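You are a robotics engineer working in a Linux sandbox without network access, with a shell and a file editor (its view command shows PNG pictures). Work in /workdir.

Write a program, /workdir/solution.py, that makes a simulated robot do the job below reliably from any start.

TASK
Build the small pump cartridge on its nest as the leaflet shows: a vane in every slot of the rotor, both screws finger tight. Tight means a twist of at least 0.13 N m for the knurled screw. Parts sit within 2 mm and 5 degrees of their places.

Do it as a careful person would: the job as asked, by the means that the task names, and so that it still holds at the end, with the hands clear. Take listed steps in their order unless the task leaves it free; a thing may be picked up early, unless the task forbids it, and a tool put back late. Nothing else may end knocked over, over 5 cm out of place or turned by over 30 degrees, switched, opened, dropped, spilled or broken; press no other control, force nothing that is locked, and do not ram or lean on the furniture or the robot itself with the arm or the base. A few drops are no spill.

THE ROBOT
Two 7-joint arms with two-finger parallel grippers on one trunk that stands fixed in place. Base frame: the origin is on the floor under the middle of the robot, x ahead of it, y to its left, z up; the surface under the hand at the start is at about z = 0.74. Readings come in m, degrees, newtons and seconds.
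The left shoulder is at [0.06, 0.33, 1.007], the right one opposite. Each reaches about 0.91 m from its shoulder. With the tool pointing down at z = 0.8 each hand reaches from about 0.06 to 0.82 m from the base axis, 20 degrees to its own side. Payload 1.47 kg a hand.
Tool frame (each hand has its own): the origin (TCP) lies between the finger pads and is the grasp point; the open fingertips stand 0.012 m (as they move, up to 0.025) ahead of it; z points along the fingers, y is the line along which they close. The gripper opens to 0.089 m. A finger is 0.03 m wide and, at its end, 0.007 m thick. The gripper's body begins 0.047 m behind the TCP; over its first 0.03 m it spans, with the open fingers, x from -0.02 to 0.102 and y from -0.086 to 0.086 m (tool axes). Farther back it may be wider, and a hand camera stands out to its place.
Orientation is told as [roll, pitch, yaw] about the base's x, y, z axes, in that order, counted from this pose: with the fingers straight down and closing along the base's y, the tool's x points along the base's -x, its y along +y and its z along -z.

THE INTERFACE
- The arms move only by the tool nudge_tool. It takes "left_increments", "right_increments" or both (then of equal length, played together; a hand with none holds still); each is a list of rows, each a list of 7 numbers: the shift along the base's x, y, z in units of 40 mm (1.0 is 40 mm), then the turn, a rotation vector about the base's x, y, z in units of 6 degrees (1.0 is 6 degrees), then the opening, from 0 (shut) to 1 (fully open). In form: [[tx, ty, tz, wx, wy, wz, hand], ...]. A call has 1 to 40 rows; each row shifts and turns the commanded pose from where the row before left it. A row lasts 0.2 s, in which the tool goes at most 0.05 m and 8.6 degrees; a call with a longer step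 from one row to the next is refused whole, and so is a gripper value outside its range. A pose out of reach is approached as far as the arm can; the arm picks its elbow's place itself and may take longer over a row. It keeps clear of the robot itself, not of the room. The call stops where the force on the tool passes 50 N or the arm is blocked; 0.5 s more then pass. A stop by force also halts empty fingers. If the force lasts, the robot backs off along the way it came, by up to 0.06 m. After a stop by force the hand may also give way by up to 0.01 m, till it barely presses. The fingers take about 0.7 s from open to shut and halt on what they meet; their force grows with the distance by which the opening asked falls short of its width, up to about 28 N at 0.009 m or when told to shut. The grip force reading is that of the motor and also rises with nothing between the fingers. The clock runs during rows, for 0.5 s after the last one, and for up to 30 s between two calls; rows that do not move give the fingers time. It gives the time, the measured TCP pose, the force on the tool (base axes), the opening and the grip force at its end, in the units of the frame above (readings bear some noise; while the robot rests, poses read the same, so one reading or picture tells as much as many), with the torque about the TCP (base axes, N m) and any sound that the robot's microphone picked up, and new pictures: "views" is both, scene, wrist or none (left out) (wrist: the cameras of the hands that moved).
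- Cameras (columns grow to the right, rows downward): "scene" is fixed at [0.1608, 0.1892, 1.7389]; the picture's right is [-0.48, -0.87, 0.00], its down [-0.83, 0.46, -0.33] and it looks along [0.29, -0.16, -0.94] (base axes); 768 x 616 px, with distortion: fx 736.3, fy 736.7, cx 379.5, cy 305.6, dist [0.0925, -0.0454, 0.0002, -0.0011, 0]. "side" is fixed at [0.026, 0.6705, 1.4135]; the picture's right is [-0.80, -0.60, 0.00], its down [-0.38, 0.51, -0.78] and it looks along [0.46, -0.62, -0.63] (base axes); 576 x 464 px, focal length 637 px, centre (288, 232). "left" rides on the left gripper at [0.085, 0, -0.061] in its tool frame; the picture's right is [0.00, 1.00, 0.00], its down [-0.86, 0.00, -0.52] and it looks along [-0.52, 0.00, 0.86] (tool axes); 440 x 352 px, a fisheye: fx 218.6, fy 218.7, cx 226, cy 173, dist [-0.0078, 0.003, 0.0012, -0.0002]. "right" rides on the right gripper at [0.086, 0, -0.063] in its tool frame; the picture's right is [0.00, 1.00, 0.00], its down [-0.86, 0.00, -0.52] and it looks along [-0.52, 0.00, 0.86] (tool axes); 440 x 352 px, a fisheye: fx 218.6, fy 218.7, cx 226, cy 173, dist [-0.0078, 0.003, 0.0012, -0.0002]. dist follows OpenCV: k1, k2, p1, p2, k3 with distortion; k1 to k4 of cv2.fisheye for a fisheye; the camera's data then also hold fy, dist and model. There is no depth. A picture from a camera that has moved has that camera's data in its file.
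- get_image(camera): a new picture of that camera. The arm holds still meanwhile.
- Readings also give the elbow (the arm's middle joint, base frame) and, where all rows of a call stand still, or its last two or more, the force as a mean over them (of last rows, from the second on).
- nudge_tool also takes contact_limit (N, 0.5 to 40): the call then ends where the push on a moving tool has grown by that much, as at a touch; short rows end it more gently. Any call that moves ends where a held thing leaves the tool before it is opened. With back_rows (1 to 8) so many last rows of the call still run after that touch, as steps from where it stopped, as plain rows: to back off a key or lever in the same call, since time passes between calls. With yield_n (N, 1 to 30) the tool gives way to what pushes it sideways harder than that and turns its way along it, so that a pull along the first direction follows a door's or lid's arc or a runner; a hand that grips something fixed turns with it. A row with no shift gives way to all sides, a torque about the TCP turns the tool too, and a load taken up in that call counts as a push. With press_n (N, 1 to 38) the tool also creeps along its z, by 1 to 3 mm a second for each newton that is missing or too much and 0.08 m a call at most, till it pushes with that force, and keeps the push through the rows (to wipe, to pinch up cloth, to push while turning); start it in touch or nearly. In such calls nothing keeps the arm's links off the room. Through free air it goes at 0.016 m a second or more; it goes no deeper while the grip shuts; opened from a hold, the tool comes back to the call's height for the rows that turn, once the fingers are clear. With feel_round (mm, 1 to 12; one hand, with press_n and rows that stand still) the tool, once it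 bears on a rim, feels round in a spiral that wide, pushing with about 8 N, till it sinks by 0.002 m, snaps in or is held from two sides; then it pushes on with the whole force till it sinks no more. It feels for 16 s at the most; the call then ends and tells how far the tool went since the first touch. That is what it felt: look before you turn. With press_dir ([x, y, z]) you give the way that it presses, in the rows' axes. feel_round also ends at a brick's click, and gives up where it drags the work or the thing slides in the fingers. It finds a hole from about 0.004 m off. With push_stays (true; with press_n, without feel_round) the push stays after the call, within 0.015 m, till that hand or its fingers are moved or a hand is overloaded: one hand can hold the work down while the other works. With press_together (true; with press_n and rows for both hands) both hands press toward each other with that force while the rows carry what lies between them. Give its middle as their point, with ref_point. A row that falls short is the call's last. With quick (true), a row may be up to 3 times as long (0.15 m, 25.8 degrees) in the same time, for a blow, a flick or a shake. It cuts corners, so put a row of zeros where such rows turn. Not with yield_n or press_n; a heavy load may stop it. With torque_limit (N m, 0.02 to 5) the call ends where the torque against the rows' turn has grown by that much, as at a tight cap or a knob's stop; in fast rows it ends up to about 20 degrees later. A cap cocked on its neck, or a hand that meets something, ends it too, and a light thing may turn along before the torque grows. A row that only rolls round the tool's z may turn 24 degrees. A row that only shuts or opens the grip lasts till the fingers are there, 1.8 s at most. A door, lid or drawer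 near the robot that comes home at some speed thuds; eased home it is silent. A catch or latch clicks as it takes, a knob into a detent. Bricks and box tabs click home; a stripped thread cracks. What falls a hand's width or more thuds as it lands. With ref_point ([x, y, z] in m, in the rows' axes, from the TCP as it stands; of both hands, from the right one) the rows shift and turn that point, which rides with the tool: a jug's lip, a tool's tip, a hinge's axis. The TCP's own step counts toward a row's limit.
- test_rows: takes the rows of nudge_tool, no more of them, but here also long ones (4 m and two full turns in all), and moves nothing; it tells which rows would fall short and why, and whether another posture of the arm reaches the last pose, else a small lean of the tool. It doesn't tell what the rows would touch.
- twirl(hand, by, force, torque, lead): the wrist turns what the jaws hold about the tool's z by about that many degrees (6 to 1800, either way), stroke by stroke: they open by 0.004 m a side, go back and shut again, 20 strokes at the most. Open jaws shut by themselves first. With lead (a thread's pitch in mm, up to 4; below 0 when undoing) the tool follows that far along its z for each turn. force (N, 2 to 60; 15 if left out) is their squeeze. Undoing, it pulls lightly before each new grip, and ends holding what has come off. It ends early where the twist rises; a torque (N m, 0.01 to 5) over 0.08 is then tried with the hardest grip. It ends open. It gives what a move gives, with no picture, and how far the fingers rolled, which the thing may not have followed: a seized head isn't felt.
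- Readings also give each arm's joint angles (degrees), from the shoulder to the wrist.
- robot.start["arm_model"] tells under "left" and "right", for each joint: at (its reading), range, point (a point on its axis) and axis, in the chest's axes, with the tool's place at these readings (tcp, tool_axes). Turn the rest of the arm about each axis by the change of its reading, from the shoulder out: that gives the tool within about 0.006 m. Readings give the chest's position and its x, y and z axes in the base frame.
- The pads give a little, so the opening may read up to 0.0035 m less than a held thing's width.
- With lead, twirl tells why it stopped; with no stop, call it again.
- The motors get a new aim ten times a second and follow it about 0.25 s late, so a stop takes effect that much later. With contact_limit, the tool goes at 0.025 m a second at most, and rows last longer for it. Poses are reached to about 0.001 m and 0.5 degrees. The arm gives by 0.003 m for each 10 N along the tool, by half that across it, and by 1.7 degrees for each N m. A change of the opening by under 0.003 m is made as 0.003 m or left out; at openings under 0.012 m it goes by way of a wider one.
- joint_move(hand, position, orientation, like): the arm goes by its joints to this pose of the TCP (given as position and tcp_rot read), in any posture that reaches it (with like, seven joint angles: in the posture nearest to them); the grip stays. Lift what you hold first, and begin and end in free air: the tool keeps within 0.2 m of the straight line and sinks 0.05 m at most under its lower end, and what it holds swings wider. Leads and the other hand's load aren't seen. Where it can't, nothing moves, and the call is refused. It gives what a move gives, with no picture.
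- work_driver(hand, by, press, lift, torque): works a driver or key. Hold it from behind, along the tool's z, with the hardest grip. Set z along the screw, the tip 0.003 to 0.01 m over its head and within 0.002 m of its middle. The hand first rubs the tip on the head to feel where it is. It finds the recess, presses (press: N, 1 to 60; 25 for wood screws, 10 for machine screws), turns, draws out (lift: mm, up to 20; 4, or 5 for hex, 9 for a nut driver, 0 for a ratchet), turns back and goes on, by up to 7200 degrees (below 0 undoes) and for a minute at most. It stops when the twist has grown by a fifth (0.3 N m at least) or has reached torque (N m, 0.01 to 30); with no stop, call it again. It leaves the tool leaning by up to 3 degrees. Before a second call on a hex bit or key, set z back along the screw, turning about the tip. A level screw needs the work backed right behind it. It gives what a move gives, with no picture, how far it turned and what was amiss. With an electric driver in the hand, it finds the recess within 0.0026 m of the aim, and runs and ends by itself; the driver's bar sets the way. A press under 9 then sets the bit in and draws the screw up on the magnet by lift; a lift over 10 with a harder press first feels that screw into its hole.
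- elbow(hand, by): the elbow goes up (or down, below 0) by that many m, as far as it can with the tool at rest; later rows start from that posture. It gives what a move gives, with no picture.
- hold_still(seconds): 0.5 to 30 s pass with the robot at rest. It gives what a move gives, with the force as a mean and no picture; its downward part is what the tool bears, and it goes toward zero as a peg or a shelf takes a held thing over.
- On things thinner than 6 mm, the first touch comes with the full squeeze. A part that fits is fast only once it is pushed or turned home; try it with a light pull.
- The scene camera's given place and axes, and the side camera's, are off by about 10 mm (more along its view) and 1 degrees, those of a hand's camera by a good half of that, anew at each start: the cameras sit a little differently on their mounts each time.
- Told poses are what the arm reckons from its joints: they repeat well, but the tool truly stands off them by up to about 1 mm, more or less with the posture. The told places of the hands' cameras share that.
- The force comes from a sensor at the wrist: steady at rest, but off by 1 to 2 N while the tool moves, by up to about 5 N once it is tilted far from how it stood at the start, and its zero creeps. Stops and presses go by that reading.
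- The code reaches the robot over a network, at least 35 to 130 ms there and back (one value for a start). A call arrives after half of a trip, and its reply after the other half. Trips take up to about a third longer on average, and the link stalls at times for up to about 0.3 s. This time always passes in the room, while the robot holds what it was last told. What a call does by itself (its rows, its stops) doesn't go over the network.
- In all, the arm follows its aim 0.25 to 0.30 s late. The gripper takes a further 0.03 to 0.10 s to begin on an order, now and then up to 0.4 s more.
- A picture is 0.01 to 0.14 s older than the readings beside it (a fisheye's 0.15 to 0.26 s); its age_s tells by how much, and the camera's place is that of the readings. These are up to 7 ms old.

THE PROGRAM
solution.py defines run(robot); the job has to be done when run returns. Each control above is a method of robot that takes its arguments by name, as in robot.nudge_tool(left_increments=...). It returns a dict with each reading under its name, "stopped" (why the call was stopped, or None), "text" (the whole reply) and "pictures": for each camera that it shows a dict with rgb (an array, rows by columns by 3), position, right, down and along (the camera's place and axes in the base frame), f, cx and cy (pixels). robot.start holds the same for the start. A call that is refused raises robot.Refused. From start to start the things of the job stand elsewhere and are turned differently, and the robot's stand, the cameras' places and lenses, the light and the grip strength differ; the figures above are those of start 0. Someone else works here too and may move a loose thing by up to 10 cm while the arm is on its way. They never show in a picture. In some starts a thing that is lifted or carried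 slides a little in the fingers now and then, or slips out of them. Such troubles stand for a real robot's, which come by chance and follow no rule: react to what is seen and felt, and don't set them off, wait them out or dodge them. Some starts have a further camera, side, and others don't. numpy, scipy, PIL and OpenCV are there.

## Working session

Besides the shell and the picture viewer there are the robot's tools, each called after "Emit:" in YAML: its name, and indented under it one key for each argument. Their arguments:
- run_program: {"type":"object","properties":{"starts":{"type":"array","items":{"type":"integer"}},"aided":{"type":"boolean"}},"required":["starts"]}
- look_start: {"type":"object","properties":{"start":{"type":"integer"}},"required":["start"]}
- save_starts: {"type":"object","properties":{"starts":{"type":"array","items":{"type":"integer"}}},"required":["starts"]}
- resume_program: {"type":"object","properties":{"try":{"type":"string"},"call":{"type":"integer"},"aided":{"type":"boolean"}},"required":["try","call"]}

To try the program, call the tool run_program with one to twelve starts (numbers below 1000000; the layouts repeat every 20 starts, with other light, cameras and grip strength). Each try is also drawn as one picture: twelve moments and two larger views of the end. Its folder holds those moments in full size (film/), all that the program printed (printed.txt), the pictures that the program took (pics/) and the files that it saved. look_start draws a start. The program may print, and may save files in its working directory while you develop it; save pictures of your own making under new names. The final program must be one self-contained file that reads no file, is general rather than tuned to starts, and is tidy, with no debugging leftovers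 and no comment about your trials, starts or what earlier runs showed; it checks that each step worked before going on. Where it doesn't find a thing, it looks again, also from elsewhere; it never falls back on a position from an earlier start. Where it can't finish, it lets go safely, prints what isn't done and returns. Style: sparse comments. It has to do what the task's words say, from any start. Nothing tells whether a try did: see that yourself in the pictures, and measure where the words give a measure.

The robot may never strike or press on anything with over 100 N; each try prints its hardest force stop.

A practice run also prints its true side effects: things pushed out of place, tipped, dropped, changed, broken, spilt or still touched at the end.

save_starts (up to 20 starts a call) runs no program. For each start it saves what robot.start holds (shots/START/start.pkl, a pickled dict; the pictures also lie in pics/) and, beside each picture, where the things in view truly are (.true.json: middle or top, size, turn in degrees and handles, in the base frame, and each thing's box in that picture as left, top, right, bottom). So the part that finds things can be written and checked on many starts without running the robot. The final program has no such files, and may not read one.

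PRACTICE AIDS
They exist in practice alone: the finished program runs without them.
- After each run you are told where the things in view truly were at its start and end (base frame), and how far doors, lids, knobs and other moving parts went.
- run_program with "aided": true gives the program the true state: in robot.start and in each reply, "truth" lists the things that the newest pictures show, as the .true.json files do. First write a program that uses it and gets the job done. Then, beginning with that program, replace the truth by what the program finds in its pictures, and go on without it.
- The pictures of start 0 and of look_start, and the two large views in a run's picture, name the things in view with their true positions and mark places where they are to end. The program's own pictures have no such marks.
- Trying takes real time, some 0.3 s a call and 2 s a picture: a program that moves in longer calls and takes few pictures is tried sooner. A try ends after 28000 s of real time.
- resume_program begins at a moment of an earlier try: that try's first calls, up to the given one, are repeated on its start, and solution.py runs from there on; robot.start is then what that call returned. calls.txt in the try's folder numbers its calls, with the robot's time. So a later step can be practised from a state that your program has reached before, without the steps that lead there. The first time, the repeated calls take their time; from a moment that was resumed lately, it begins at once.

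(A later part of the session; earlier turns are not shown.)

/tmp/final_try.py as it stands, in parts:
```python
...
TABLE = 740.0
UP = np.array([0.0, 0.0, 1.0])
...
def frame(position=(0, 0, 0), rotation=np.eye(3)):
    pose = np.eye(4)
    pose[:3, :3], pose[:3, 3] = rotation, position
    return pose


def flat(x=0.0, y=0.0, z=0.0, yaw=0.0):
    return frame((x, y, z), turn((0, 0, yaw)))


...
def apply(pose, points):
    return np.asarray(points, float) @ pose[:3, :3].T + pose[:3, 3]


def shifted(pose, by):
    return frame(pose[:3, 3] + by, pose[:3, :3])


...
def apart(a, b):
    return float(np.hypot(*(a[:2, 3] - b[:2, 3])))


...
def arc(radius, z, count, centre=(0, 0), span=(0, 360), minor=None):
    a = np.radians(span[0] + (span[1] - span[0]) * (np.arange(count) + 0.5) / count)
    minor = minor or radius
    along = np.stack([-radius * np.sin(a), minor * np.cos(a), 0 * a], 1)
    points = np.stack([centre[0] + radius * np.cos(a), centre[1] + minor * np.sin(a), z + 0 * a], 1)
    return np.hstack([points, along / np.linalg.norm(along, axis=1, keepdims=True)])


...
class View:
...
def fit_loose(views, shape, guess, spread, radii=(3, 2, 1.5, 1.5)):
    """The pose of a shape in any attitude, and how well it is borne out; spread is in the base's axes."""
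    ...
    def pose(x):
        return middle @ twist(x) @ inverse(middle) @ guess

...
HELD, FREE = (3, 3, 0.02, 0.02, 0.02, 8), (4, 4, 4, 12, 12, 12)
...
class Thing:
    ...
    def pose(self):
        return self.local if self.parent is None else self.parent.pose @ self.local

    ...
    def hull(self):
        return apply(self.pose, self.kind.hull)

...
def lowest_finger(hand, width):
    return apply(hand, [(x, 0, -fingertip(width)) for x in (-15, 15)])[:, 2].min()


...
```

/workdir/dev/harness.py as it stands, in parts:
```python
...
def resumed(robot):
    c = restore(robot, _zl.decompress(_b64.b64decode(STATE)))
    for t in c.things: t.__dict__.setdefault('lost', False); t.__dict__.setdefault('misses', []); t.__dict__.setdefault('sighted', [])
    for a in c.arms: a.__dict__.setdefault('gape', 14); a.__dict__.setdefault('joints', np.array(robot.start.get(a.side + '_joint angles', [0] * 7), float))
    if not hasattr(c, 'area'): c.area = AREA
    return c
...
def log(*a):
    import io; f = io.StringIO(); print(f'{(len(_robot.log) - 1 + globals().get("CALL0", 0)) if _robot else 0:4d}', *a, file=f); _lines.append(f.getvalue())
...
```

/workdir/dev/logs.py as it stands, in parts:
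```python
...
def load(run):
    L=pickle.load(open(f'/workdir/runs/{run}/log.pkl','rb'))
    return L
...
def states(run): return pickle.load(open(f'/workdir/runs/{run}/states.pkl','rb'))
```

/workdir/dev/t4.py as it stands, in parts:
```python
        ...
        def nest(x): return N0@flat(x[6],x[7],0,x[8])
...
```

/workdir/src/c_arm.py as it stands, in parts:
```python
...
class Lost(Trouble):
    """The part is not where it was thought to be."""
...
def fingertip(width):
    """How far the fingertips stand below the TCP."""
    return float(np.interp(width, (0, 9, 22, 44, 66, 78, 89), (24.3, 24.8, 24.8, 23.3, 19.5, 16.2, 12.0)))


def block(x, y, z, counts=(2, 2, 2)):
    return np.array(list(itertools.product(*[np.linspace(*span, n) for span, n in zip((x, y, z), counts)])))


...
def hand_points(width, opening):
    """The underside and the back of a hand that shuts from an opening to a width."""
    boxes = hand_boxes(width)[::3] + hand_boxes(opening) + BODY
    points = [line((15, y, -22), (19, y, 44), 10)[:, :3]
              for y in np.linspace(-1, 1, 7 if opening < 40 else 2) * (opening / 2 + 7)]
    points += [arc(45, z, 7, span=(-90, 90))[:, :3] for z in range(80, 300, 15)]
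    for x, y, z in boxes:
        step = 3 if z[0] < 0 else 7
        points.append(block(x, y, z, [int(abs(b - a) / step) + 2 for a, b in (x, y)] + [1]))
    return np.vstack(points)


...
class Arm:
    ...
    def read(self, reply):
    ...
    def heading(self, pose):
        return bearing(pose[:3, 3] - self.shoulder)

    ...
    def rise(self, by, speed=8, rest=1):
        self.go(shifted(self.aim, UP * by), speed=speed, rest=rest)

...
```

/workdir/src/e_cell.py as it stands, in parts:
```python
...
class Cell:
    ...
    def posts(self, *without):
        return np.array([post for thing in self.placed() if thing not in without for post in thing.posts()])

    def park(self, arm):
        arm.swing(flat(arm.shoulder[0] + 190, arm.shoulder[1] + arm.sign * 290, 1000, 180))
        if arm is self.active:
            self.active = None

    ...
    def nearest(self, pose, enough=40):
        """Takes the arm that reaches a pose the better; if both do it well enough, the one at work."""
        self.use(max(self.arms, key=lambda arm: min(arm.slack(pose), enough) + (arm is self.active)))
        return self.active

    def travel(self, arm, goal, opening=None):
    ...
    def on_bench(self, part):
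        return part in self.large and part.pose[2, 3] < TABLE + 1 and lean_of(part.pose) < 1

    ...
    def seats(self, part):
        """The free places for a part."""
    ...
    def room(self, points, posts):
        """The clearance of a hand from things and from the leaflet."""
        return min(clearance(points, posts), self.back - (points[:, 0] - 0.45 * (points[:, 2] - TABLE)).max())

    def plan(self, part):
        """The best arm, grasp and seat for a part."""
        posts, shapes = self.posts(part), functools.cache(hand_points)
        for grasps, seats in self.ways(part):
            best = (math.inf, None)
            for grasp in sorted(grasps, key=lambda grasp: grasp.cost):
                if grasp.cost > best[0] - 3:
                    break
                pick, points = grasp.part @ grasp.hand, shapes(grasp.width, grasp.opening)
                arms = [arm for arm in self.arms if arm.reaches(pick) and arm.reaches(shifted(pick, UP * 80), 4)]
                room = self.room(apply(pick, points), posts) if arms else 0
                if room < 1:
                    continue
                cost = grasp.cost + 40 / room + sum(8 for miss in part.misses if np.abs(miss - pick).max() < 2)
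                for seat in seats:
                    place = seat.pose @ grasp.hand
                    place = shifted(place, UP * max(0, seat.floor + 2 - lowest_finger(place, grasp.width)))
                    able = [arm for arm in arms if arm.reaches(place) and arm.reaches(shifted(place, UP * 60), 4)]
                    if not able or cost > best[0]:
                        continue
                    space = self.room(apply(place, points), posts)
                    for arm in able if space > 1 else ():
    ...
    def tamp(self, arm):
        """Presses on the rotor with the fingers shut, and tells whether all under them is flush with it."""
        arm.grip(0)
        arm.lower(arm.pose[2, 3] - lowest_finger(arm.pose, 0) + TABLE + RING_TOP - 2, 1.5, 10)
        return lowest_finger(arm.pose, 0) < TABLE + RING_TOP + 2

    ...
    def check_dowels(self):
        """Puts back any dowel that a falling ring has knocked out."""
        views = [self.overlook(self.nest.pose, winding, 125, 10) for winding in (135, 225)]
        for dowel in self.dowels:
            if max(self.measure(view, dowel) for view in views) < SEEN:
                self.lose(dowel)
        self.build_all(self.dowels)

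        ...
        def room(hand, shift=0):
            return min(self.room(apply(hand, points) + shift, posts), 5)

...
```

```bash
cd /workdir; sed -n 451,900p src/e_cell.py; cat src/f_run.py
```

```text
                break
        else:
            raise Lost(f"the {part.name} is not where it was seen")
        goal, unloaded = part.pose @ grasp.hand, arm.force[2]
        part.misses.append(goal)
        over = shifted(goal, way * (depth + 5))
        arm.go(over, speed=15, rest=1)
        if grasp.opening - grasp.width < 8:
            arm.settle(over, 0.5)
        on_floor = lowest_finger(goal, grasp.width) < part.hull[:, 2].min() + 2
        touched = not arm.push(goal, 2 if on_floor else 3, 4)
        if touched and arm.pose[2, 3] > goal[2, 3] + (1.8 if on_floor else 2.5):
            raise Lost(f"the fingers met something at the {part.name}")
        if on_floor and (touched or arm.go(shifted(arm.aim, -UP * 4), speed=1, contact_limit=2.5)):
            log("floor", touched, arm.pose[2, 3] - goal[2, 3], arm.force)
            goal = shifted(goal, UP * (arm.pose[2, 3] - goal[2, 3]))
        arm.grip(0, 2)
        log("grip", round(arm.width, 1), arm.force, untwist(inverse(goal) @ arm.pose))
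        if not max(grasp.width - 3.5, 2) < arm.width < grasp.width + 2:
            arm.grip(grasp.opening)
            raise Lost(f"the {part.name} is not in the fingers")
        self.origin = Seat(part.parent, part.local, part.parent.kind.height - 5 if part.parent else 0)
        off_centre = twist(untwist(inverse(arm.pose) @ goal) * (1, 0, 1, 0, 1, 0))
        part.local, part.parent = off_centre @ inverse(grasp.hand), arm
        arm.load, arm.grasped, arm.gape = part, arm.width, grasp.opening
        arm.rise(self.origin.entry + 12, 6, 2)
        if part in self.large:
            self.in_hand(arm.look(), part)
        elif not self.origin.host and unloaded - arm.force[2] > 1.35:
            arm.lower(goal[2, 3], 2, 4)
            raise Lost(f"something else came up with the {part.name}")
        part.misses.pop()
        return arm, seat

    def mouth(self, view, part, seat):
        """Where a part has to be aimed, going by a fresh look at what takes it."""
        if seat.host not in (None, self.nest):
            self.measure(view, seat.host)
        pose = seat.pose
        if seat.floor > TABLE:
            self.measure(view, self.ring)
            if part is self.rotor:
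                return flat(*self.ring.pose[:2, 3], pose[2, 3], yaw_of(pose))
            way, span = self.slot_span(pose)
            return shifted(pose, way * (min((SLOT_ROOT + span) / 2, VANE_CIRCLE + 0.8) - VANE_CIRCLE))
        return pose

    def gauge(self, arm, part, seat):
        """Touches the flat beside a hole, to learn how far the part hangs out of the fingers."""
        beside = shifted(seat.pose, UP * seat.entry + 0.3 * (seat.host.pose - seat.pose)[:3, 3] * (1, 1, 0))
        arm.go(shifted(beside, UP * 14) @ inverse(part.local), speed=10)
        arm.push(shifted(beside, -UP * 4) @ inverse(part.local), 1.5, 4)
        log("gauge", part.pose[2, 3] - beside[2, 3])
        part.put(shifted(part.pose, UP * (beside[2, 3] - 0.3 - part.pose[2, 3])), arm)
        arm.rise(6)

    def peck(self, arm, part, mouth, entry):
        """Finds a hole by light touches all round it; rubbing would turn a part that is held by one corner."""
        for radius, angle in [(0, 0), *itertools.product((1.3, 2.5), range(0, 360, 45))]:
            place = shifted(mouth, polar(radius, angle))
            arm.go(shifted(arm.aim, UP * 2), shifted(place, UP * (entry + 2)) @ inverse(part.local), speed=2, rest=1)
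            arm.go(shifted(arm.aim, -UP * 5.5), speed=0.7, contact_limit=3)
            log("peck", radius, angle, (part.pose - mouth)[:3, 3], arm.force)
            if part.pose[2, 3] < mouth[2, 3] + entry - 1.2:
                return place
        raise Stuck(f"the {part.name} does not find its hole")

    def insert(self, arm, part, seat):
        """Brings a held part into its seat, as deep as the fingers can go."""
        def hand(pose, height):
            return shifted(pose, UP * height) @ inverse(part.local)

        self.travel(arm, hand(seat.pose, seat.entry + 14))
        for attempt in range(4):
            view = arm.look()
            self.in_hand(view, part)
            mouth = self.mouth(view, part, seat)
            if seat.host is self.plate:
                self.gauge(arm, part, seat)
            depth = max(seat.floor + 1 - lowest_finger(hand(mouth, 0), arm.width), 0)
            end = hand(mouth, depth or 3)[2, 3]
            leeway = 12 if part.name == "screw" or seat.host in (None, self.pin_tray) else 2.5
            over = hand(mouth, seat.entry + 2)
            if arm.push(over, 3, 4):
                arm.settle(over)
            log("over", untwist(inverse(mouth) @ part.pose)[[0, 1, 2, 5]], arm.force)
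            if seat.host is self.plate and lean_of(over) > 26:
                mouth = self.peck(arm, part, mouth, seat.entry)
            if part is self.rotor and arm.push(hand(mouth, seat.entry - 2), 1, 9):
                mouth = seat.pose
            if arm.push(hand(mouth, max(seat.entry - 5, depth or 3)), 1, 9):
                arm.lower(end, 2, 8)
            log("down", attempt, untwist(inverse(mouth) @ part.pose)[[0, 1, 2, 5]], arm.force)
            if attempt and arm.pose[2, 3] > end + leeway:
                arm.feel(2 + attempt)
                log("felt", untwist(inverse(mouth) @ part.pose)[[0, 1, 2, 5]], arm.force)
            if arm.pose[2, 3] < end + leeway:
                break
            arm.rise(hand(mouth, seat.entry + 14)[2, 3] - arm.pose[2, 3], 6, 0)
            arm.go(hand(seat.pose, seat.entry + 14), speed=6, rest=3)
        else:
            raise Stuck(f"the {part.name} does not go in")
        if seat.host is self.rotor:
            self.root_vane(arm, part)
        elif seat.host is self.nest and part is not self.rotor and not attempt:
            arm.settle(hand(seat.pose, part.pose[2, 3] - seat.pose[2, 3]))
        if not depth:
            arm.lower(hand(mouth, -2)[2, 3], 1.5, 5)
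        log("seated", untwist(inverse(seat.pose) @ part.pose)[[0, 1, 2, 5]], arm.force)

    def root_vane(self, arm, vane):
        """Turns the rotor true by the vane, and slides the vane to the root of its slot."""
        middle = flat(*self.rotor.pose[:2, 3])
        way = self.slot_span(vane.pose)[0]
        error = wrap(bearing(way) - yaw_of(self.nest.pose), 36)
        if abs(error) > 1.5:
            steps = [middle @ flat(yaw=-error * share) @ inverse(middle) for share in (0.25, 0.5, 0.75, 1)]
            arm.go(*[step @ arm.aim for step in steps], speed=1.5, contact_limit=8)
            correction = middle @ flat(yaw=-wrap(yaw_of(self.rotor.local), 36)) @ inverse(middle)
            self.rotor.put(correction @ self.rotor.pose, self.nest)
            log("turned", error, arm.force)
            way = self.slot_span(vane.pose)[0]
        if self.slot_span(vane.pose)[1] > VANE_CIRCLE + 7:
            log("root from", apart(vane.pose, self.rotor.pose), "camera outside" if arm.pose[:3, 0] @ way < 0 else "camera inside")
            arm.go(shifted(arm.aim, -5 * way), speed=0.7, contact_limit=3)
            log("root at", apart(vane.pose, self.rotor.pose), arm.force @ way)

    def tamp(self, arm):
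        """Presses on the rotor with the fingers shut, and tells whether all under them is flush with it."""
        arm.grip(0)
        arm.lower(arm.pose[2, 3] - lowest_finger(arm.pose, 0) + TABLE + RING_TOP - 2, 1.5, 10)
        return lowest_finger(arm.pose, 0) < TABLE + RING_TOP + 2

    def release(self, arm, part, seat):
        arm.load = None
        arm.grip(arm.gape, 2)
        part.local, part.parent = seat.local, seat.host
        depth = part.hull[:, 2].max() - lowest_finger(arm.pose, arm.width)
        if seat.floor > TABLE:
            depth = part.kind.height - part.kind.tip
            arm.grip(0)
            if arm.width > 2:
                log("stuck", arm.width)
                arm.grip(arm.gape)
                arm.rise(depth + 8)
                if not self.tamp(arm):
                    raise Lost(f"the {part.name} sticks out")
            arm.opening = arm.gape
        arm.rise(depth + 25, 10, 3)

    def verify(self, arm, part):
        if part.name in ("vane", "screw"):
            return
        view, seat = arm.look(), part.pose
        if part is self.rotor:
            yaws = yaw_of(seat) + np.arange(-18, 18, 2)
            part.put(search(view, ROTOR, seat[:2, 3], 1, 0.7, seat[2, 3], yaws)[0][1], self.nest)
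        if self.measure(view, part) < (SEEN if part in self.large else GLIMPSED) or apart(part.pose, seat) > 2.5:
            raise Lost(f"the {part.name} does not sit right")
        if part.name == "dowel":
            self.measure(view, self.plate)

    def advance(self, part):
        """Takes a part to its seat, or a step on the way there."""
        arm, seat = self.pick(part)
        try:
            self.insert(arm, part, seat)
        except Stuck as trouble:
            log("TROUBLE", trouble)
            seat = self.origin
            self.insert(arm, part, seat)
        self.release(arm, part, seat)
        if seat.host is None:
            part.lost = True
        elif seat is not self.origin:
            self.fitted.append(part)
            self.verify(arm, part)
        log("truth", told_truth(self.robot, part.pose))

    def lose(self, part):
        """Lets go of what may be left in the fingers, and backs off."""
        arm = self.active
        if arm.load:
            arm.load = None
            arm.grip(arm.gape, 8)
        part.put(part.pose)
        part.lost = True
        if part in self.fitted:
            self.fitted.remove(part)

    def check_dowels(self):
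        """Puts back any dowel that a falling ring has knocked out."""
        views = [self.overlook(self.nest.pose, winding, 125, 10) for winding in (135, 225)]
        for dowel in self.dowels:
            if max(self.measure(view, dowel) for view in views) < SEEN:
                self.lose(dowel)
        self.build_all(self.dowels)

    def build(self, part):
        for _ in range(16):
            try:
                if part.lost:
                    self.hunt(part)
                    if part is self.ring and self.on_bench(part):
                        self.check_dowels()
                if part not in self.fitted:
                    self.advance(part)
                if part in self.fitted:
                    return
            except Lost as trouble:
                log("TROUBLE", trouble)
                self.lose(part)
            except Short as trouble:
                log("TROUBLE", trouble)
                if self.active.load:
                    raise
            except Cramped:
                if part.parent or part in self.large:
                    raise
                with contextlib.suppress(Short):
                    self.drag(part)
        raise Stuck(f"the {part.name} could not be fitted")

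    def build_all(self, parts):
        """Fits parts of a kind; one that cannot be got at waits until the others are out of the way."""
        waiting, failures = [part for part in parts if part not in self.fitted], 0
        while waiting:
            part = waiting.pop(0)
            try:
                self.build(part)
                failures = 0
            except Stuck as trouble:
                log("TROUBLE postponed", trouble)
                waiting.append(part)
                failures += 1
                if failures >= len(waiting) or self.active.load:
                    raise

    def tighten(self, screw):
        """Runs a screw down until it is tight; the height of its head tells that it has gone all the way."""
        arm = self.nearest(shifted(screw.pose, UP * 100), 25)

        def hand(tip):
            return flat(*screw.pose[:2, 3], TABLE + tip + fingertip(0), arm.heading(screw.pose) + 180)

        def twirl(by):
            self.travel(arm, hand(SCREW_TOP + 16), screw.kind.opening)
            if not arm.push(hand(SCREW_TOP - 8.5), 3, 4):
                raise Trouble("the fingers met something at a screw")
            stopped = arm.twirl(by, TIGHT)
            log("twirl", arm.reply["fingers rolled"], stopped)
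            arm.grip(screw.kind.opening)
            arm.rise(22, 10)
            return stopped or ""

        for _ in range(3):
            tight = any("torque asked" in twirl(1080) for _ in range(4))
            self.travel(arm, hand(SCREW_TOP + 14), 0.001)
            arm.go(hand(SCREW_TOP - 5), speed=1, contact_limit=3)
            head = arm.pose[2, 3] - fingertip(0) - TABLE
            log("head top", head)
            arm.rise(12)
            if tight and abs(head - SCREW_TOP) < 1.5:
                return
            if tight:
                twirl(-540)
        raise Trouble("a screw does not get tight")

    # ------------------------------------------------------------ parts that have fallen

    def way_out(self, part):
        """The arm, the hand on top of a part, and the shift that takes the part where it has the most room."""
        hull, posts, points = part.hull, self.posts(part), hand_points(0, 0)
        weight = apply(part.pose, UP * (58 if part.name == "screw" else part.kind.height / 2))
        firm = hull[np.hypot(*(hull - weight).T[:2]) < 13]
        walls, top = posts[posts[:, 6] > hull[:, 2].min() + 2], firm[firm[:, 2] > firm[:, 2].max() - 1.5].mean(0)

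        def gap(shift):
            return np.maximum(*gaps(hull + shift, walls)).min()

        def room(hand, shift=0):
            return min(self.room(apply(hand, points) + shift, posts), 5)

        def worth(shift):
            return min(gaps(hull + shift, walls)[0].min(), 35) - 0.05 * np.hypot(*(top + shift)[:2] - self.area.mean(0))

        shifts = [(worth(shift), shift)
                  for shift in (polar(length, way) for length in (20, 40, 60) for way in range(0, 360, 10))
                  if all(gap(shift * share) > min(gap(0), 1) - 0.6 for share in np.linspace(0, 1, 13))]
        hands = [(0.15 * abs(tilt) + 0.2 * abs(x) + 0.5 * abs(y), pads(*top, closing, tilt, 0) @ flat(-x, y))
                 for closing in range(0, 360, 15) for y in (0, -4, 4) for sign in (-1, 1)
                 for tilt, x in sign * np.array([(0, 3), (0, 9), (0, 12), (10, 13), (22, 13), (7, -12), (15, -12)])]
        hands = [(3 * room(hand) - cost + min(arm.slack(hand), 60) / 30 + (arm is self.active), arm, hand)
                 for cost, hand in hands for arm in self.arms if arm.reaches(hand) and room(hand) > 1]
        options = [(merit + gain, arm, hand, shift) for merit, arm, hand in hands for gain, shift in shifts]
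        for _, arm, hand, shift in sorted(options, key=lambda option: -option[0])[:3000]:
            if arm.reaches(shifted(hand, shift)) and all(room(hand, shift * share / 8) > 1 for share in range(1, 9)):
                log("way out", arm.side, shift, "room", room(hand), "lean", lean_of(hand), "at", apply(inverse(hand), top))
                return arm, hand, shift
        raise Stuck(f"no hand can get at the {part.name}")

    def drag(self, part):
        """Draws a part out of a tight place, under the tips of the shut fingers."""
        arm, hand, shift = self.way_out(part)
        self.use(arm)
        self.travel(arm, shifted(hand, UP * 25), 0.001)
        arm.go(shifted(hand, UP * 12), speed=8, rest=1)
        if arm.go(shifted(hand, -UP * 4), speed=1, contact_limit=2.5):
            log("touch", arm.pose[2, 3] - hand[2, 3], arm.force)
            arm.rise(-1.6)
            log("press", arm.pose[2, 3] - hand[2, 3], arm.force)
            arm.go(shifted(arm.aim, shift), speed=3, contact_limit=12)
            log("dragged", (arm.pose - hand)[:3, 3], arm.force)
        arm.rise(25)
        part.lost = True

    def recognise(self, views, part, centre, reach):
        """The poses that a part may have near a place, each with its score and its seat if it is in one."""
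        kind, shape, posts = part.kind, part.kind.outline, self.posts()
        for view in views:
            for thing in self.placed():
                view.posts = self.posts(thing)
                view.discount(thing.kind.outline, thing.pose)
            view.posts = posts
        stack = Stack(views, centre[:2, 3], reach, 1.5 if part in self.large else 1.0)
        heights = ground(stack.grid.reshape(-1, 3), posts).reshape(stack.grid.shape[:2]).round(1)
        level, leaning = RESTS.get(part.name, DISC_RESTS)
        guesses = [(*fit_loose(views, shape, centre @ frame(-shape.middle), FREE), False)]
        for height in np.unique(heights):
            top = cv2.erode((heights == height).astype(np.uint8), np.ones((int(9 / stack.step),) * 2))
            for rest in level + leaning if top.any() else ():
                overhang = 7 if rest in level else 7 + max(shape.radius, kind.height / 2)
                allowed = cv2.dilate(top, np.ones((2 * int(overhang / stack.step) + 1,) * 2)) > 0
                period = shape.period if not any(rest) else 180 if rest in level and 90 in rest else 360
                rotation = turn((rest[0], 0, 0)) @ turn(UP * rest[1])
                poses = stack.search(shape, resting(kind, rotation, 0, 0, height), period, allowed,
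                                     *((3, 24) if rest in level and part not in self.large else (8, 8)))
                guesses += [(*fit_loose(views, shape, pose, HELD, (2.5,)), rest in level) for pose in poses
                            if part in self.large or np.maximum(*gaps(apply(pose, kind.hull), posts)).min() > -4]
        found = []
        for guess, _, is_level in sorted(guesses, key=lambda guess: -guess[1])[:30]:
            if part in self.large and not is_level:
                guess = fit_loose(views, shape, guess, FREE)[0]
                guess = max((guess @ flat(yaw=spin) for spin in range(0, shape.period, 4)),
                            key=lambda pose: evidence(views, shape, pose))
            for (spread, credit), slide in itertools.product(((FREE, 0.9), (HELD, 1.0))[:1 + is_level],
                                                             (-2.5, 2.5) if part.name == "dowel" else (0,)):
                pose, score = fit_loose(views, shape, guess @ flat(z=slide), spread)
                hull = apply(pose, kind.hull)
                borne = (hull[:, 2].min() > TABLE - 4 and free_by(hull, posts).min() < 5 if part in self.large
                         else can_rest(hull, posts))
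                if borne and pose[0, 3] < self.back:
                    found.append((credit * score, pose, None))
        seats = [] if part.name == "vane" else self.seats(part)
        for seat in self.pockets(part) + seats[::1 if part in self.large else 12]:
            if apart(seat.pose, centre) < 1.4 * reach:
                spins = range(-18, 18, 6) if part is self.rotor else (0,)
                pose, score = max((fit_loose(views, shape, seat.pose @ flat(yaw=spin), (0.7, 0.7, *LEVEL, 2))
                                   for spin in spins), key=lambda f: f[1])
                found.append((1.1 * score, pose, seat))
        found = [(score - 0.04 * sum(np.linalg.norm(apply(pose, shape.middle) - at) < 3 for at in part.sighted),
                  pose, seat) for score, pose, seat in found]
        return sorted(found, key=lambda f: -f[0])

    def look_for(self, part, centre, reach, windings):
        stand = flat(*np.clip(centre[:2, 3], *(self.area + ((-40, -150), (10, 150)))), TABLE)
        if self.active and self.active.winding(self.active.pose) > 180:
            windings = windings[::-1]
        views = [self.overlook(stand, winding, 125, 10) for winding in windings]
        for thing in self.large[1:]:
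            if self.on_bench(thing) and not thing.lost and apart(thing.pose, centre) < reach + thing.kind.shape.radius:
                self.locate(views, thing, 30)
        found = self.recognise(views, part, centre, reach)
        log("look_for", centre[:2, 3], [(round(s, 2), (apply(p, part.kind.outline.middle) - UP * TABLE).round().tolist(), round(lean_of(p)), bool(t)) for s, p, t in found[:3]])
        return found

    def slot_taken(self, vane):
        """The slot into which a vane has fallen by itself, if it has."""
        seat = min(self.seats(vane), key=lambda seat: apart(seat.pose, vane.pose))
        if apart(seat.pose, vane.pose) > 20 or self.slot_brightness(seat.pose) < 0.37:
            return None
        arm, way = self.active, bearing(seat.pose[:3, 3] - self.rotor.pose[:3, 3])
        hands = [pads(*self.rotor.pose[:3, 3] + polar(12, way) + UP * 40, way + side, 0, 0) for side in (90, -90)]
        self.travel(arm, min(hands, key=lambda hand: abs(arm.winding(hand) - 180)), 0.001)
        flush = self.tamp(arm)
        log("slot taken", flush, lowest_finger(arm.pose, 0) - TABLE)
        arm.rise(30, 10)
        return seat if flush else None

    def sighting(self, part, centre, doubts):
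        """The best guess at a part near a place; what is doubtful gets a closer look, once."""
        middle = frame(part.kind.outline.middle)
        found, earlier = self.look_for(part, centre, 125, (45, 135, 225, 315)), len(doubts)
        if not found or found[0][0] < 0.6:
            if part.name == "vane" and apart(centre, part.pose) < 20 and (seat := self.slot_taken(part)):
                return 1.0, seat.pose, seat
            for score, pose, _ in found:
                if score > 0.3 and len(doubts) < earlier + 3 and all(apart(pose @ middle, at) > 15 for at in doubts):
                    doubts.append(pose @ middle)
            found = [(min(0.8 * score, SURE), pose, seat) for score, pose, seat in found]
            for doubt in doubts[earlier:]:
                found += self.look_for(part, doubt, 30, (30, 100, 180, 260, 330))
        return max(found, key=lambda f: f[0], default=(0, None, None))

    def hunt(self, part):
        """Finds a part round the place where it was last, or else anywhere on the bench."""
        last, doubts = part.pose @ frame(part.kind.outline.middle), []
        best = (min(0.27 + 0.03 * part.guesses, SURE), None, None)
        others = sorted((flat(*place) for place in self.grid(200, (0, 60))), key=lambda pose: apart(pose, last))
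        for centre in [last] + others:
            best = max(best, self.sighting(part, centre, doubts), key=lambda f: f[0])
            if best[0] > SURE:
                break
        else:
            part.guesses += 1
        _, pose, seat = best
        if pose is None:
            raise Stuck(f"the {part.name} is nowhere to be seen")
        part.sighted.append(apply(pose, part.kind.outline.middle))
        part.put(pose, seat and seat.host)
        part.put(max(end_for_end(part), key=lambda pose: pose[2, 2]), part.parent)
        part.lost = False
        if seat and seat.host.name not in TRAYS:
            self.fitted.append(part)
        log("found", [(t["centre"], t["yaw"], t["tilt"]) for t in self.robot.last.get("truth", []) if part.name in t["name"] and np.hypot(*(1000 * np.array(t["centre"][:2]) - apply(part.pose, part.kind.outline.middle)[:2])) < 12])


# ---------------------------------------------------------------- the job

def let_go(cell):
    """Sets down what is still held, and takes the hands away."""
    arm = cell.active
    if arm and arm.load:
        part = arm.load
        arm.load = None
        _, place = next(cell.spots(part, arm), (None, None))
        if place is not None:
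            cell.travel(arm, shifted(arm.aim, place + UP * 40 - part.pose[:3, 3]))
        arm.lower(arm.aim[2, 3] + TABLE - 3 - part.hull[:, 2].min(), 3, 4)
        arm.grip(arm.gape, 4)
    if arm:
        cell.park(arm)


def run(robot):
    cell = Cell(robot)
    steps = [("find the parts", cell.set_up),
             ("fit the port plate", lambda: cell.build(cell.plate)),
             ("fit the dowels", lambda: cell.build_all(cell.dowels)),
             ("fit the ring", lambda: cell.build(cell.ring)),
             ("fit the rotor", lambda: cell.build(cell.rotor)),
             ("fit the vanes", lambda: cell.build_all(cell.vanes)),
             ("fit the cover", lambda: cell.build(cell.cover)),
             ("put in the screws", lambda: cell.build_all(cell.screws)),
             ("tighten the screws", lambda: [cell.tighten(screw) for screw in cell.screws + cell.screws[:1]])]
    try:
        while steps:
            steps[0][1]()
            steps.pop(0)
        print("The cartridge is built and both screws are tight.")
    except Exception as trouble:
        log("TROUBLE stopped", trouble, "" if isinstance(trouble, Trouble) else _tb.format_exc())
        print(f"Stopped: {trouble}. Not done: {', '.join(name for name, _ in steps)}.")
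    try:
        let_go(cell)
    except Exception as trouble:
        print(f"The hands may not be clear: {trouble}.")
```

```bash
cd /workdir; cat dev/build.sh; echo ----; cat dev/r3.py; echo ----; cat dev/stress.py; echo ----; cat dev/logs.py; ls runs | tail -30
```

```text
#!/bin/bash
# usage: build.sh testfile [run call]   (dev build with logging; with run and call, embeds that state for resume_program)
cd /workdir; cat src/[a-y]_*.py $1 dev/harness.py > solution.py
if [ -n "$2" ]; then python3 - "$2" "$3" >> solution.py <<'P'
import sys,pickle,zlib,base64
s=pickle.load(open(f'/workdir/runs/{sys.argv[1]}/states.pkl','rb')); c=int(sys.argv[2])
import re,numpy as np
l=next(l for l in open(f'/workdir/runs/{sys.argv[1]}/log.txt') if "('nest'," in l or '# AREA' in l)
a=np.sort(np.array([[float(u),float(v)] for u,v in re.findall(r'\[(-?[\d.]+), (-?[\d.]+)\]',l)]),0)[[0,-1]]; print('AREA = np.array(',a.tolist(),'); log("# AREA", AREA.tolist())')
print('CALL0 =',c); print('STATE =',base64.b64encode(zlib.compress(s[c])))
P
fi
python3 -c "import ast;ast.parse(open('/workdir/solution.py').read())"
----

MAXCALLS = 300
def run(robot):
    c = resumed(robot)
    part = [p for p in c.things if p.parent is None and p not in c.large][0]
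    c.build(part)
    c.park(c.active)
----

MAXCALLS = 1800
CHANCE = {"vane": 0.15, "dowel": 0.35, "screw": 0.45}; LARGE = 0.25; SEED = 2
_cross = Cell.cross; _rng = None; _drops = collections.Counter()
def _dropping_cross(self, arm, goal, opening):
    global _rng
    if _rng is None: _rng = np.random.default_rng(int(abs(self.plate.pose[:2, 3].sum()) * 1000) + SEED)
    part = arm.load
    if not part or _drops[id(part)] >= 1 or _rng.random() > CHANCE.get(part.name, LARGE): return _cross(self, arm, goal, opening)
    _drops[id(part)] += 1
    def send(rows, **o):
        del arm.send
        rows = [list(r) for r in rows + arm.still(3)]; k = int(_rng.integers(0, min(len(rows) - 4, 36)))
        rows = rows[:k + 3]
        for r in rows[k:]: r[6] = min(1, (arm.grasped + 6) / OPEN)
        arm.load = None; arm.send(rows); arm.load = part
        log("# drop", part.name, k, (part.pose[:3, 3] - UP * TABLE).round())
        raise Lost(f"the {part.name} slipped out (test)")
    arm.send = send
    return _cross(self, arm, goal, opening)
Cell.cross = _dropping_cross
----
from lib import *
np.set_printoptions(suppress=True, linewidth=200, precision=2)
def load(run):
    L=pickle.load(open(f'/workdir/runs/{run}/log.pkl','rb'))
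    return L
def pic(rep,c):
    p=dict(rep['pictures'][c]); p['rgb']=cv2.imdecode(np.frombuffer(p['rgb'],np.uint8),1); return p
def pose_of(rep,side):
    return frame(1000*np.array(rep[side+'_position']),Rotation.from_euler('xyz',rep[side+'_tcp_rot'],degrees=True).as_matrix())
import re
def mounts(run,L):
    out={}; nests={}
    for line in open(next(f for f in (f'/workdir/runs/{run}/log.txt',f'/workdir/runs/{run}/printed.txt') if glob.glob(f))):
        m=re.match(r'\s*(\d+) mount \[(.*?)\] nest \[(.*?)\]',line)
        if m:
            side=L[int(m[1])][1]['camera']; x=np.array(m[2].split(),float)
            out[side]=inverse(pose_of(L[0][2],side))@View(pic(L[0][2],side)).told@twist(x); n=np.array(m[3].split(),float); nests[side]=flat(n[0],n[1],TABLE,n[2])
    return out,nests
def view_at(L,i,M):
    side=L[i][1]['camera']; j=i
    while side+'_position' not in L[j][2]: j-=1
    h=pose_of(L[j][2],side); v=View(pic(L[i][2],side),h@M[side]); v.hand=h; v.side=side; v.width=1000*L[j][2][side+'_gripper_width']; v.reply=L[j][2]
    for box in hand_boxes(v.width): v.mask(apply(h,block(*box)),1)
    v.mask(apply(h,block((-40,40),(-50,50),(46,55),(2,5,2))))
    return v
def draw(v,shape,pose,scale=3,colour=(0,255,0),im=None):
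    if im is None: im=cv2.resize(np.clip(v.rgb[...,::-1],0,255).astype(np.uint8),None,fx=scale,fy=scale,interpolation=cv2.INTER_CUBIC)
    e=shape.seen_from(apply(inverse(pose),v.pose[:3,3])); p=v.project(apply(pose,e[:,:3])); p=p[v.shows(p)]
    for q in (p+0.5)*scale-0.5: cv2.circle(im,(int(round(q[0])),int(round(q[1]))),1,colour,-1)
    return im
import io
def restore(blob):
    class U(pickle.Unpickler):
        def persistent_load(s, i):
            return None if i in('robot','reply') else KINDS[i[5:]] if i.startswith('kind:') else globals()[i[6:]]
    return U(io.BytesIO(blob)).load()
def states(run): return pickle.load(open(f'/workdir/runs/{run}/states.pkl','rb'))
025_start44
025_start45
025_start46
025_start47
025_start48
025_start49
027_start0
027_start1
027_start10
027_start2
027_start3
027_start37
027_start4
027_start49
027_start5
027_start6
027_start7
027_start8
028_start1
028_start11
028_start12
028_start13
028_start14
028_start15
028_start16
028_start18
028_start19
028_start3
028_start4
028_start49
```

```bash
cd /workdir; cat dev/final.py; ls dev; grep -n -i -E "TROUBLE|look_for|DROP|plan rotor" runs/028_start16/log.txt | head -40
```

```text
"""Makes the final solution.py from src/: no logging."""
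import ast, glob, re, sys, collections
text = "".join(open(f).read() for f in sorted(glob.glob("/workdir/src/[a-y]_*.py")))
lines = [l for l in text.split("\n") if not re.match(r"\s*(log\(|log_note\b)", l)]
text = "\n".join(lines)
tree = ast.parse(text)
for node in ast.walk(tree):
    if isinstance(node, ast.ExceptHandler) and node.name:
        if not any(isinstance(n, ast.Name) and n.id == node.name for b in node.body for n in ast.walk(b)):
            lines[node.lineno - 1] = lines[node.lineno - 1].replace(f" as {node.name}:", ":")
text = "\n".join(lines).rstrip("\n") + "\n"
tree = ast.parse(text)
out = sys.argv[1] if len(sys.argv) > 1 else "/workdir/solution.py"
open(out, "w").write(text)
# checks
loads = collections.Counter()
for n in ast.walk(tree):
    if isinstance(n, ast.Name) and isinstance(n.ctx, ast.Load): loads[n.id] += 1
    if isinstance(n, ast.Attribute) and isinstance(n.ctx, ast.Load): loads[n.attr] += 1
for n in ast.walk(tree):
    if isinstance(n, (ast.FunctionDef, ast.ClassDef)) and not loads[n.name] and not n.name.startswith("__") and n.name != "run":
        print("unused def", n.name)
    if isinstance(n, ast.Attribute) and isinstance(n.ctx, ast.Store) and not loads[n.attr]:
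        print("unused attr", n.attr, n.lineno)
    if isinstance(n, ast.FunctionDef):
        st = {m.id for m in ast.walk(n) if isinstance(m, ast.Name) and isinstance(m.ctx, ast.Store)} | {a.arg for a in n.args.args}
        ld = {m.id for m in ast.walk(n) if isinstance(m, ast.Name) and isinstance(m.ctx, ast.Load)}
        for v in st - ld - {"_", "self"}:
            print("unused local", n.name, v)
for n in tree.body:
    if isinstance(n, ast.Assign):
        for m in ast.walk(n):
            if isinstance(m, ast.Name) and isinstance(m.ctx, ast.Store) and not loads[m.id]:
                print("unused global", m.id)
    if isinstance(n, (ast.Import, ast.ImportFrom)):
        for a in n.names:
            if not loads[a.asname or a.name]: print("unused import", a.name)
import builtins
defined = {m.id for m in ast.walk(tree) if isinstance(m, ast.Name) and isinstance(m.ctx, ast.Store)} | {m.arg for m in ast.walk(tree) if isinstance(m, ast.arg)} \
    | {m.name for m in ast.walk(tree) if isinstance(m, (ast.FunctionDef, ast.ClassDef, ast.ExceptHandler))} \
    | {a.asname or a.name for m in ast.walk(tree) if isinstance(m, (ast.Import, ast.ImportFrom)) for a in m.names} | set(dir(builtins))
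for m in ast.walk(tree):
    if isinstance(m, ast.Name) and m.id not in defined: print("undefined", m.id, m.lineno)
for k, l in enumerate(text.split("\n"), 1):
    if len(l) > 125: print("long", k, len(l))
print(len(text.split("\n")), "lines")
a1.py
a2.py
a3.py
a4.py
a5.py
base.py
bench.py
build.sh
calls.py
cam.py
cases.py
cmp.py
det.py
dow.py
drops.py
drops2.py
e1.py
ev.sh
evl.sh
evs.py
final.py
final_025.py
full.py
hard.txt
harness.py
joints.py
lib.py
logs.py
m1.py
m2.py
m3.py
m3b.py
m4.py
m5.py
mc.py
mc.sh
meas.py
mkset.py
mkset2.py
mont.py
n1.py
pv.py
q.pkl
q19.pkl
q2.pkl
q3.pkl
q3b.pkl
r1.py
r2.py
r3.py
rot.py
set
sheet.py
show.py
sl2.py
slides.py
slots.py
stress.py
sv.py
svy.py
svy2.py
svy3.py
svy4.py
svy5.py
t1.py
t2.py
t3.py
t4.py
t5.py
tab.py
tr.py
tri.py
v
w1.py
w10.py
w11.py
w2.py
w3.py
w4.py
w5.py
w6.py
w7.py
w8.py
w9.py
x1.py
x2.py
x3.py
x4.py
x5.py
x6.py
x7.py
x8.py
y1.py
y2.py
39:  95 # drop dowel 4 [600.  18.  57.]
40:  95 TROUBLE the dowel slipped out (test)
45: 104 look_for [600.02  17.44] [(0.53, [650.0, -16.0, 3.0], 90, False), (0.5, [650.0, -15.0, 3.0], 90, False), (0.49, [651.0, -16.0, 4.0], 86, False)]
46: 114 look_for [649.63 -15.67] [(0.51, [649.0, -15.0, 4.0], 90, False), (0.51, [649.0, -16.0, 3.0], 90, False), (0.51, [649.0, -15.0, 4.0], 90, False)]
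48: 124 look_for [515.96 -34.83] [(0.21, [504.0, -56.0, 16.0], 90, False), (0.21, [504.0, -56.0, 16.0], 90, False), (0.2, [504.0, -56.0, 15.0], 90, False)]
76: 163 # drop dowel 11 [585.  49.  54.]
77: 163 TROUBLE the dowel slipped out (test)
81: 172 look_for [585.11  49.47] [(0.71, [585.0, 50.0, 57.0], 0, True), (0.28, [580.0, 50.0, 68.0], 0, False), (0.26, [580.0, 50.0, 64.0], 1, False)]
96: 192 plan rotor ('left', 7.8, 'w', 53, 'lean', 0, 0, 'room', 20.0, 6.0, 'wind', 159, 174, 'nest', [550.0, 49.0])
103: 203 TROUBLE the rotor slipped out of the fingers
106: 212 look_for [488.42 160.42] [(0.7, [465.0, 213.0, 12.0], 0, False), (0.64, [465.0, 213.0, 12.0], 0, False), (0.63, [465.0, 213.0, 12.0], 0, False)]
109: 212 plan rotor ('left', 5.8, 'w', 53, 'lean', 0, 0, 'room', 20.0, 6.0, 'wind', 164, 174, 'nest', [551.0, 50.0])
113: 220 # drop rotor 11 [552.  49.  78.]
114: 220 TROUBLE the rotor slipped out (test)
117: 229 look_for [551.65  49.18] [(np.float64(0.27), [582.0, 62.0, 22.0], 41, False), (np.float64(0.23), [559.0, 21.0, 38.0], 39, False), (np.float64(0.22), [567.0, 54.0, 25.0], 11, False)]
120: 237 look_for [543.13 -38.17] [(np.float64(0.23), [556.0, 41.0, 75.0], 4, False), (np.float64(0.21), [566.0, 48.0, 33.0], 40, False), (np.float64(0.21), [557.0, 40.0, 76.0], 0, False)]
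122: 245 look_for [543.13 148.25] [(np.float64(0.25), [554.0, 48.0, 74.0], 4, False), (np.float64(0.23), [577.0, 43.0, 24.0], 47, False), (np.float64(0.21), [553.0, 49.0, 76.0], 0, False)]
127: 256 look_for [661.25 -38.17] [(np.float64(0.29), [561.0, -107.0, 31.0], 62, False), (np.float64(0.29), [558.0, -124.0, 31.0], 61, False), (np.float64(0.27), [562.0, -80.0, 30.0], 61, False)]
131: 267 look_for [661.25 148.25] [(np.float64(0.36), [739.0, 23.0, 30.0], 55, False), (np.float64(0.25), [735.0, 22.0, 31.0], 48, False), (np.float64(0.25), [738.0, 36.0, 30.0], 49, False)]
132: 277 look_for [739.41  22.57] [(np.float64(0.27), [741.0, 23.0, 33.0], 61, False), (np.float64(0.26), [740.0, 15.0, 30.0], 58, False), (np.float64(0.26), [736.0, -6.0, 29.0], 57, False)]
134: 285 look_for [425.01 -38.17] [(np.float64(0.32), [544.0, 47.0, 75.0], 4, False), (np.float64(0.26), [543.0, 46.0, 76.0], 0, False), (np.float64(0.18), [538.0, 42.0, 35.0], 37, False)]
135: 295 look_for [544.18  47.22] [(np.float64(0.3), [536.0, 45.0, 25.0], 9, False), (np.float64(0.22), [528.0, 38.0, 26.0], 24, False), (np.float64(0.19), [531.0, 47.0, 34.0], 52, False)]
136: 303 look_for [425.01 148.25] [(np.float64(0.28), [539.0, 43.0, 30.0], 28, False), (np.float64(0.21), [549.0, 212.0, 20.0], 26, False), (np.float64(0.18), [524.0, 70.0, 24.0], 32, False)]
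141: 314 look_for [ 543.13 -224.59] [(np.float64(0.17), [618.0, -167.0, 28.0], 55, False), (np.float64(0.15), [621.0, -197.0, 28.0], 53, False), (np.float64(0.12), [663.0, -218.0, 88.0], 0, False)]
145: 325 look_for [543.13 334.67] [(np.float64(0.07), [573.0, 300.0, 24.0], 42, False), (np.float64(0.07), [574.0, 268.0, 27.0], 56, False), (np.float64(0.06), [552.0, 298.0, 31.0], 58, False)]
150: 336 look_for [ 661.25 -224.59] [(np.float64(0.25), [567.0, -137.0, 28.0], 42, False), (np.float64(0.21), [566.0, -158.0, 28.0], 41, False), (np.float64(0.2), [569.0, -109.0, 28.0], 42, False)]
153: 346 look_for [ 425.01 -224.59] [(np.float64(0.11), [437.0, -131.0, 27.0], 61, False), (np.float64(0.09), [436.0, -147.0, 25.0], 54, False), (np.float64(0.09), [434.0, -168.0, 26.0], 56, False)]
157: 357 look_for [661.25 334.67] [(np.float64(0.08), [596.0, 278.0, 24.0], 0, False), (np.float64(0.08), [618.0, 262.0, 26.0], 8, False), (np.float64(0.08), [598.0, 257.0, 24.0], 0, False)]
159: 367 look_for [425.01 334.67] [(np.float64(0.15), [549.0, 283.0, 28.0], 35, False), (np.float64(0.13), [539.0, 271.0, 26.0], 38, False), (np.float64(0.13), [546.0, 270.0, 16.0], 13, False)]
162: 367 TROUBLE stopped no hand can bring the rotor to its place 
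```

```bash
cd /workdir; cp -r src src_028; python3 - <<'P'
import re
def sub(f,a,b):
    s=open(f).read(); assert s.count(a)==1,(f,a,s.count(a)); open(f,'w').write(s.replace(a,b))
sub('src/c_arm.py','''    points += [arc(45, z, 7, span=(-90, 90))[:, :3] for z in range(80, 300, 15)]
''','''    points += [block((-8, 8), s * (opening / 2 + np.array([7, 13])), (6 - fingertip(opening),) * 2, (5, 3, 1))
               for s in (-1, 1)]
    points += [arc(45, z, 7, span=(-90, 90))[:, :3] for z in range(80, 300, 15)]
''')
sub('src/e_cell.py','''        posts, shapes = self.posts(part), functools.cache(hand_points)
''','''        posts, shapes = self.posts(part), functools.cache(hand_points)
        loose = not part.parent and part not in self.large
        least = 1 + 2 * sum(loose and apart(miss, part.pose @ frame(part.kind.outline.middle)) < 45 for miss in part.misses)
''')
sub('src/e_cell.py','''                if room < 1:
                    continue
''','''                if room < least:
                    continue
''')
sub('src/e_cell.py','''        guesses = [(*fit_loose(views, shape, centre @ frame(-shape.middle), FREE), False)]
''','''        starts = [centre @ frame(-shape.middle)]
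        if part in self.large and apart(self.nest.pose, centre) < 1.4 * reach:
            starts += [shifted(self.seats(part)[0].pose, UP * lift) for lift in range(4, 29, 4)]
        guesses = [(*fit_loose(views, shape, start, FREE), False) for start in starts]
''')
sub('src/e_cell.py','''                    if part is self.ring and self.on_bench(part):
                        self.check_dowels()
''','''                    if part is self.ring and self.on_bench(part):
                        self.check_dowels()
                    if part is self.rotor and part not in self.fitted and apart(part.pose, self.nest.pose) < 4:
                        self.unjam()
''')
sub('src/e_cell.py','''    def build(self, part):
''','''    def unjam(self):
        """Presses down a rotor that has fallen onto the shaft and stuck there."""
        above = flat(*self.nest.pose[:2, 3], self.rotor.hull[:, 2].max() + 12 + fingertip(0))
        arm = self.nearest(above, 25)
        self.travel(arm, above @ flat(yaw=arm.heading(above) + 180), 0.001)
        self.tamp(arm)
        log("unjam", lowest_finger(arm.pose, 0) - TABLE, arm.force)
        arm.rise(30, 10)
        raise Lost("the rotor had stuck on the shaft")

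    def build(self, part):
''')
P
cat dev/harness.py; python3 - <<'P'
import pickle
s=pickle.load(open('/workdir/runs/028_start16/states.pkl','rb')); print([k for k in s if 215<k<232])
P
sed -n 215,232p runs/028_start16/calls.txt | cut -c1-150
```

```text
# ==== dev harness
import pickle as _pk, traceback as _tb, time as _tm, base64 as _b64, zlib as _zl
class _Log:
    def __init__(s, r):
        s._r = r; s.start = r.start; s.Refused = r.Refused; s.log = [('start', {}, s._pack(r.start))]; s.last = r.start; s.states = {}
    def _pack(s, rep):
        out = dict(rep)
        out['pictures'] = {c: {**p, 'rgb': cv2.imencode('.png', np.asarray(p['rgb']))[1].tobytes()} for c, p in (rep.get('pictures') or {}).items()}
        return out
    def __getattr__(s, name):
        f = getattr(s._r, name)
        def call(**kw):
            if len(s.log) > globals().get('MAXCALLS', 1500): raise RuntimeError('dev cap on calls')
            rep = f(**kw)
            s.last = rep
            s.log.append((name, kw, s._pack(rep)))
            if rep.get('stopped') and 'as was asked' not in rep['stopped'] and 'sank' not in rep['stopped']: log('   STOP', rep['stopped'])
            return rep
        return call
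def told_truth(r, pose):
    ts = [t for t in (r.last.get('truth') or []) if np.hypot(*(1000 * np.array(t['centre'][:2]) - pose[:2, 3])) < 8]
    return [(t['name'].split()[-1], t['centre'], t['yaw'], t['tilt']) for t in ts]
class _P(_pk.Pickler):
    def persistent_id(s, o):
        if isinstance(o, _Log): return 'robot'
        if isinstance(o, Kind): return 'kind:' + o.name
        if isinstance(o, type) and o.__name__ in ('Cell', 'Arm', 'Thing', 'Seat'): return 'class:' + o.__name__
        if isinstance(o, dict) and 'text' in o: return 'reply'
    def reducer_override(s, o):
        if type(o).__name__ in ('Cell', 'Arm', 'Thing', 'Seat'): return object.__new__, (type(o),), o.__dict__
        return NotImplemented
def snapshot(cell):
    import io; f = io.BytesIO(); _P(f).dump(cell); return f.getvalue()
def restore(robot, blob):
    import io
    class U(_pk.Unpickler):
        def persistent_load(s, i):
            return robot if i == 'robot' else robot.start if i == 'reply' else KINDS[i[5:]] if i.startswith('kind:') else globals()[i[6:]]
    return U(io.BytesIO(blob)).load()
def resumed(robot):
    c = restore(robot, _zl.decompress(_b64.b64decode(STATE)))
    for t in c.things: t.__dict__.setdefault('lost', False); t.__dict__.setdefault('misses', []); t.__dict__.setdefault('sighted', [])
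    for a in c.arms: a.__dict__.setdefault('gape', 14); a.__dict__.setdefault('joints', np.array(robot.start.get(a.side + '_joint angles', [0] * 7), float))
    if not hasattr(c, 'area'): c.area = AREA
    return c
_lines = []; _robot = None
def log(*a):
    import io; f = io.StringIO(); print(f'{(len(_robot.log) - 1 + globals().get("CALL0", 0)) if _robot else 0:4d}', *a, file=f); _lines.append(f.getvalue())
def _checkpoint(name):
    f = getattr(Cell, name)
    def g(self, *a, **k):
        _robot.states[len(_robot.log) - 1 + globals().get("CALL0", 0)] = snapshot(self); log('#', name, *[getattr(x, 'name', '') for x in a], 't', _robot.last.get('time'))
        return f(self, *a, **k)
    setattr(Cell, name, g)
for _n in ('advance', 'hunt', 'tighten'):
    if hasattr(Cell, _n): _checkpoint(_n)
_run = run
def run(robot):
    global _robot
    r = _robot = _Log(robot); t0 = _tm.time(); np.set_printoptions(suppress=True, linewidth=200, precision=2)
    try: _run(r)
    except Exception: log(_tb.format_exc()); print(_tb.format_exc()[-600:])
    finally:
        _pk.dump(r.log, open('log.pkl', 'wb')); _pk.dump(r.states, open('states.pkl', 'wb')); open('log.txt', 'w').write(''.join(_lines))
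        print(''.join(l[:110].rstrip() + '\n' for l in _lines if 'TROUBLE' in l or 'STOP' in l and 'twist' not in l)[-700:], 'real', round(_tm.time() - t0), 'cpu', round(_tm.process_time()))
[221]
215 497.2 s nudge_tool
216 499.4 s nudge_tool
217 500.8 s nudge_tool
218 502.4 s nudge_tool
219 502.5 s get_image
220 506.2 s nudge_tool
221 508.8 s nudge_tool
222 513.8 s nudge_tool
223 513.9 s get_image
224 518.0 s nudge_tool
225 518.0 s get_image
226 522.1 s nudge_tool
227 522.2 s get_image
228 526.2 s nudge_tool
229 526.3 s get_image
230 544.0 s nudge_tool
231 544.0 s get_image
232 548.1 s nudge_tool
```

```bash
cd /workdir; python3 - <<'P'
def sub(f,a,b):
    s=open(f).read(); assert s.count(a)==1,(f,a,s.count(a)); open(f,'w').write(s.replace(a,b))
sub('src/e_cell.py','''        loose = not part.parent and part not in self.large
        least = 1 + 2 * sum(loose and apart(miss, part.pose @ frame(part.kind.outline.middle)) < 45 for miss in part.misses)
''','''        avoided, middle = posts.copy(), part.pose @ frame(part.kind.outline.middle)
        if not part.parent and part not in self.large:
            avoided[:, 5] += 2 * sum(apart(miss, middle) < 45 for miss in part.misses)
''')
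sub('src/e_cell.py','''                room = self.room(apply(pick, points), posts) if arms else 0
                if room < least:
''','''                room = self.room(apply(pick, points), avoided) if arms else 0
                if room < 1:
''')
sub('src/e_cell.py','''        """The best arm, grasp and seat for a part."""''','''        """The best arm, grasp and seat for a part; after each miss at a fallen one, things get a wider berth."""''')
P
cat > dev/r4.py <<'P'

MAXCALLS = 200
def run(robot):
    c = resumed(robot)
    c.build(c.rotor)
    c.park(c.active)
P
bash dev/build.sh dev/r4.py 028_start16 221; cat dev/lib.py | head -20
```

```text
import glob,pickle,json,time,sys
log=lambda *a: None
exec(compile(''.join(open(f).read() for f in sorted(glob.glob('/workdir/src/[a-y]_*.py'))),'src','exec'))
from mont import mont
def truth(i):
    th={}
    for f in sorted(glob.glob(f'/workdir/shots/{i}/pics/*.true.json')):
        for t in json.load(open(f))['things']: th[(t['name'],tuple(t['centre']))]=t
    out={}
    for t in th.values(): out.setdefault(t['name'].split()[-1],[]).append(np.r_[np.array(t['centre'])*1000,t['yaw']])
    return out
```

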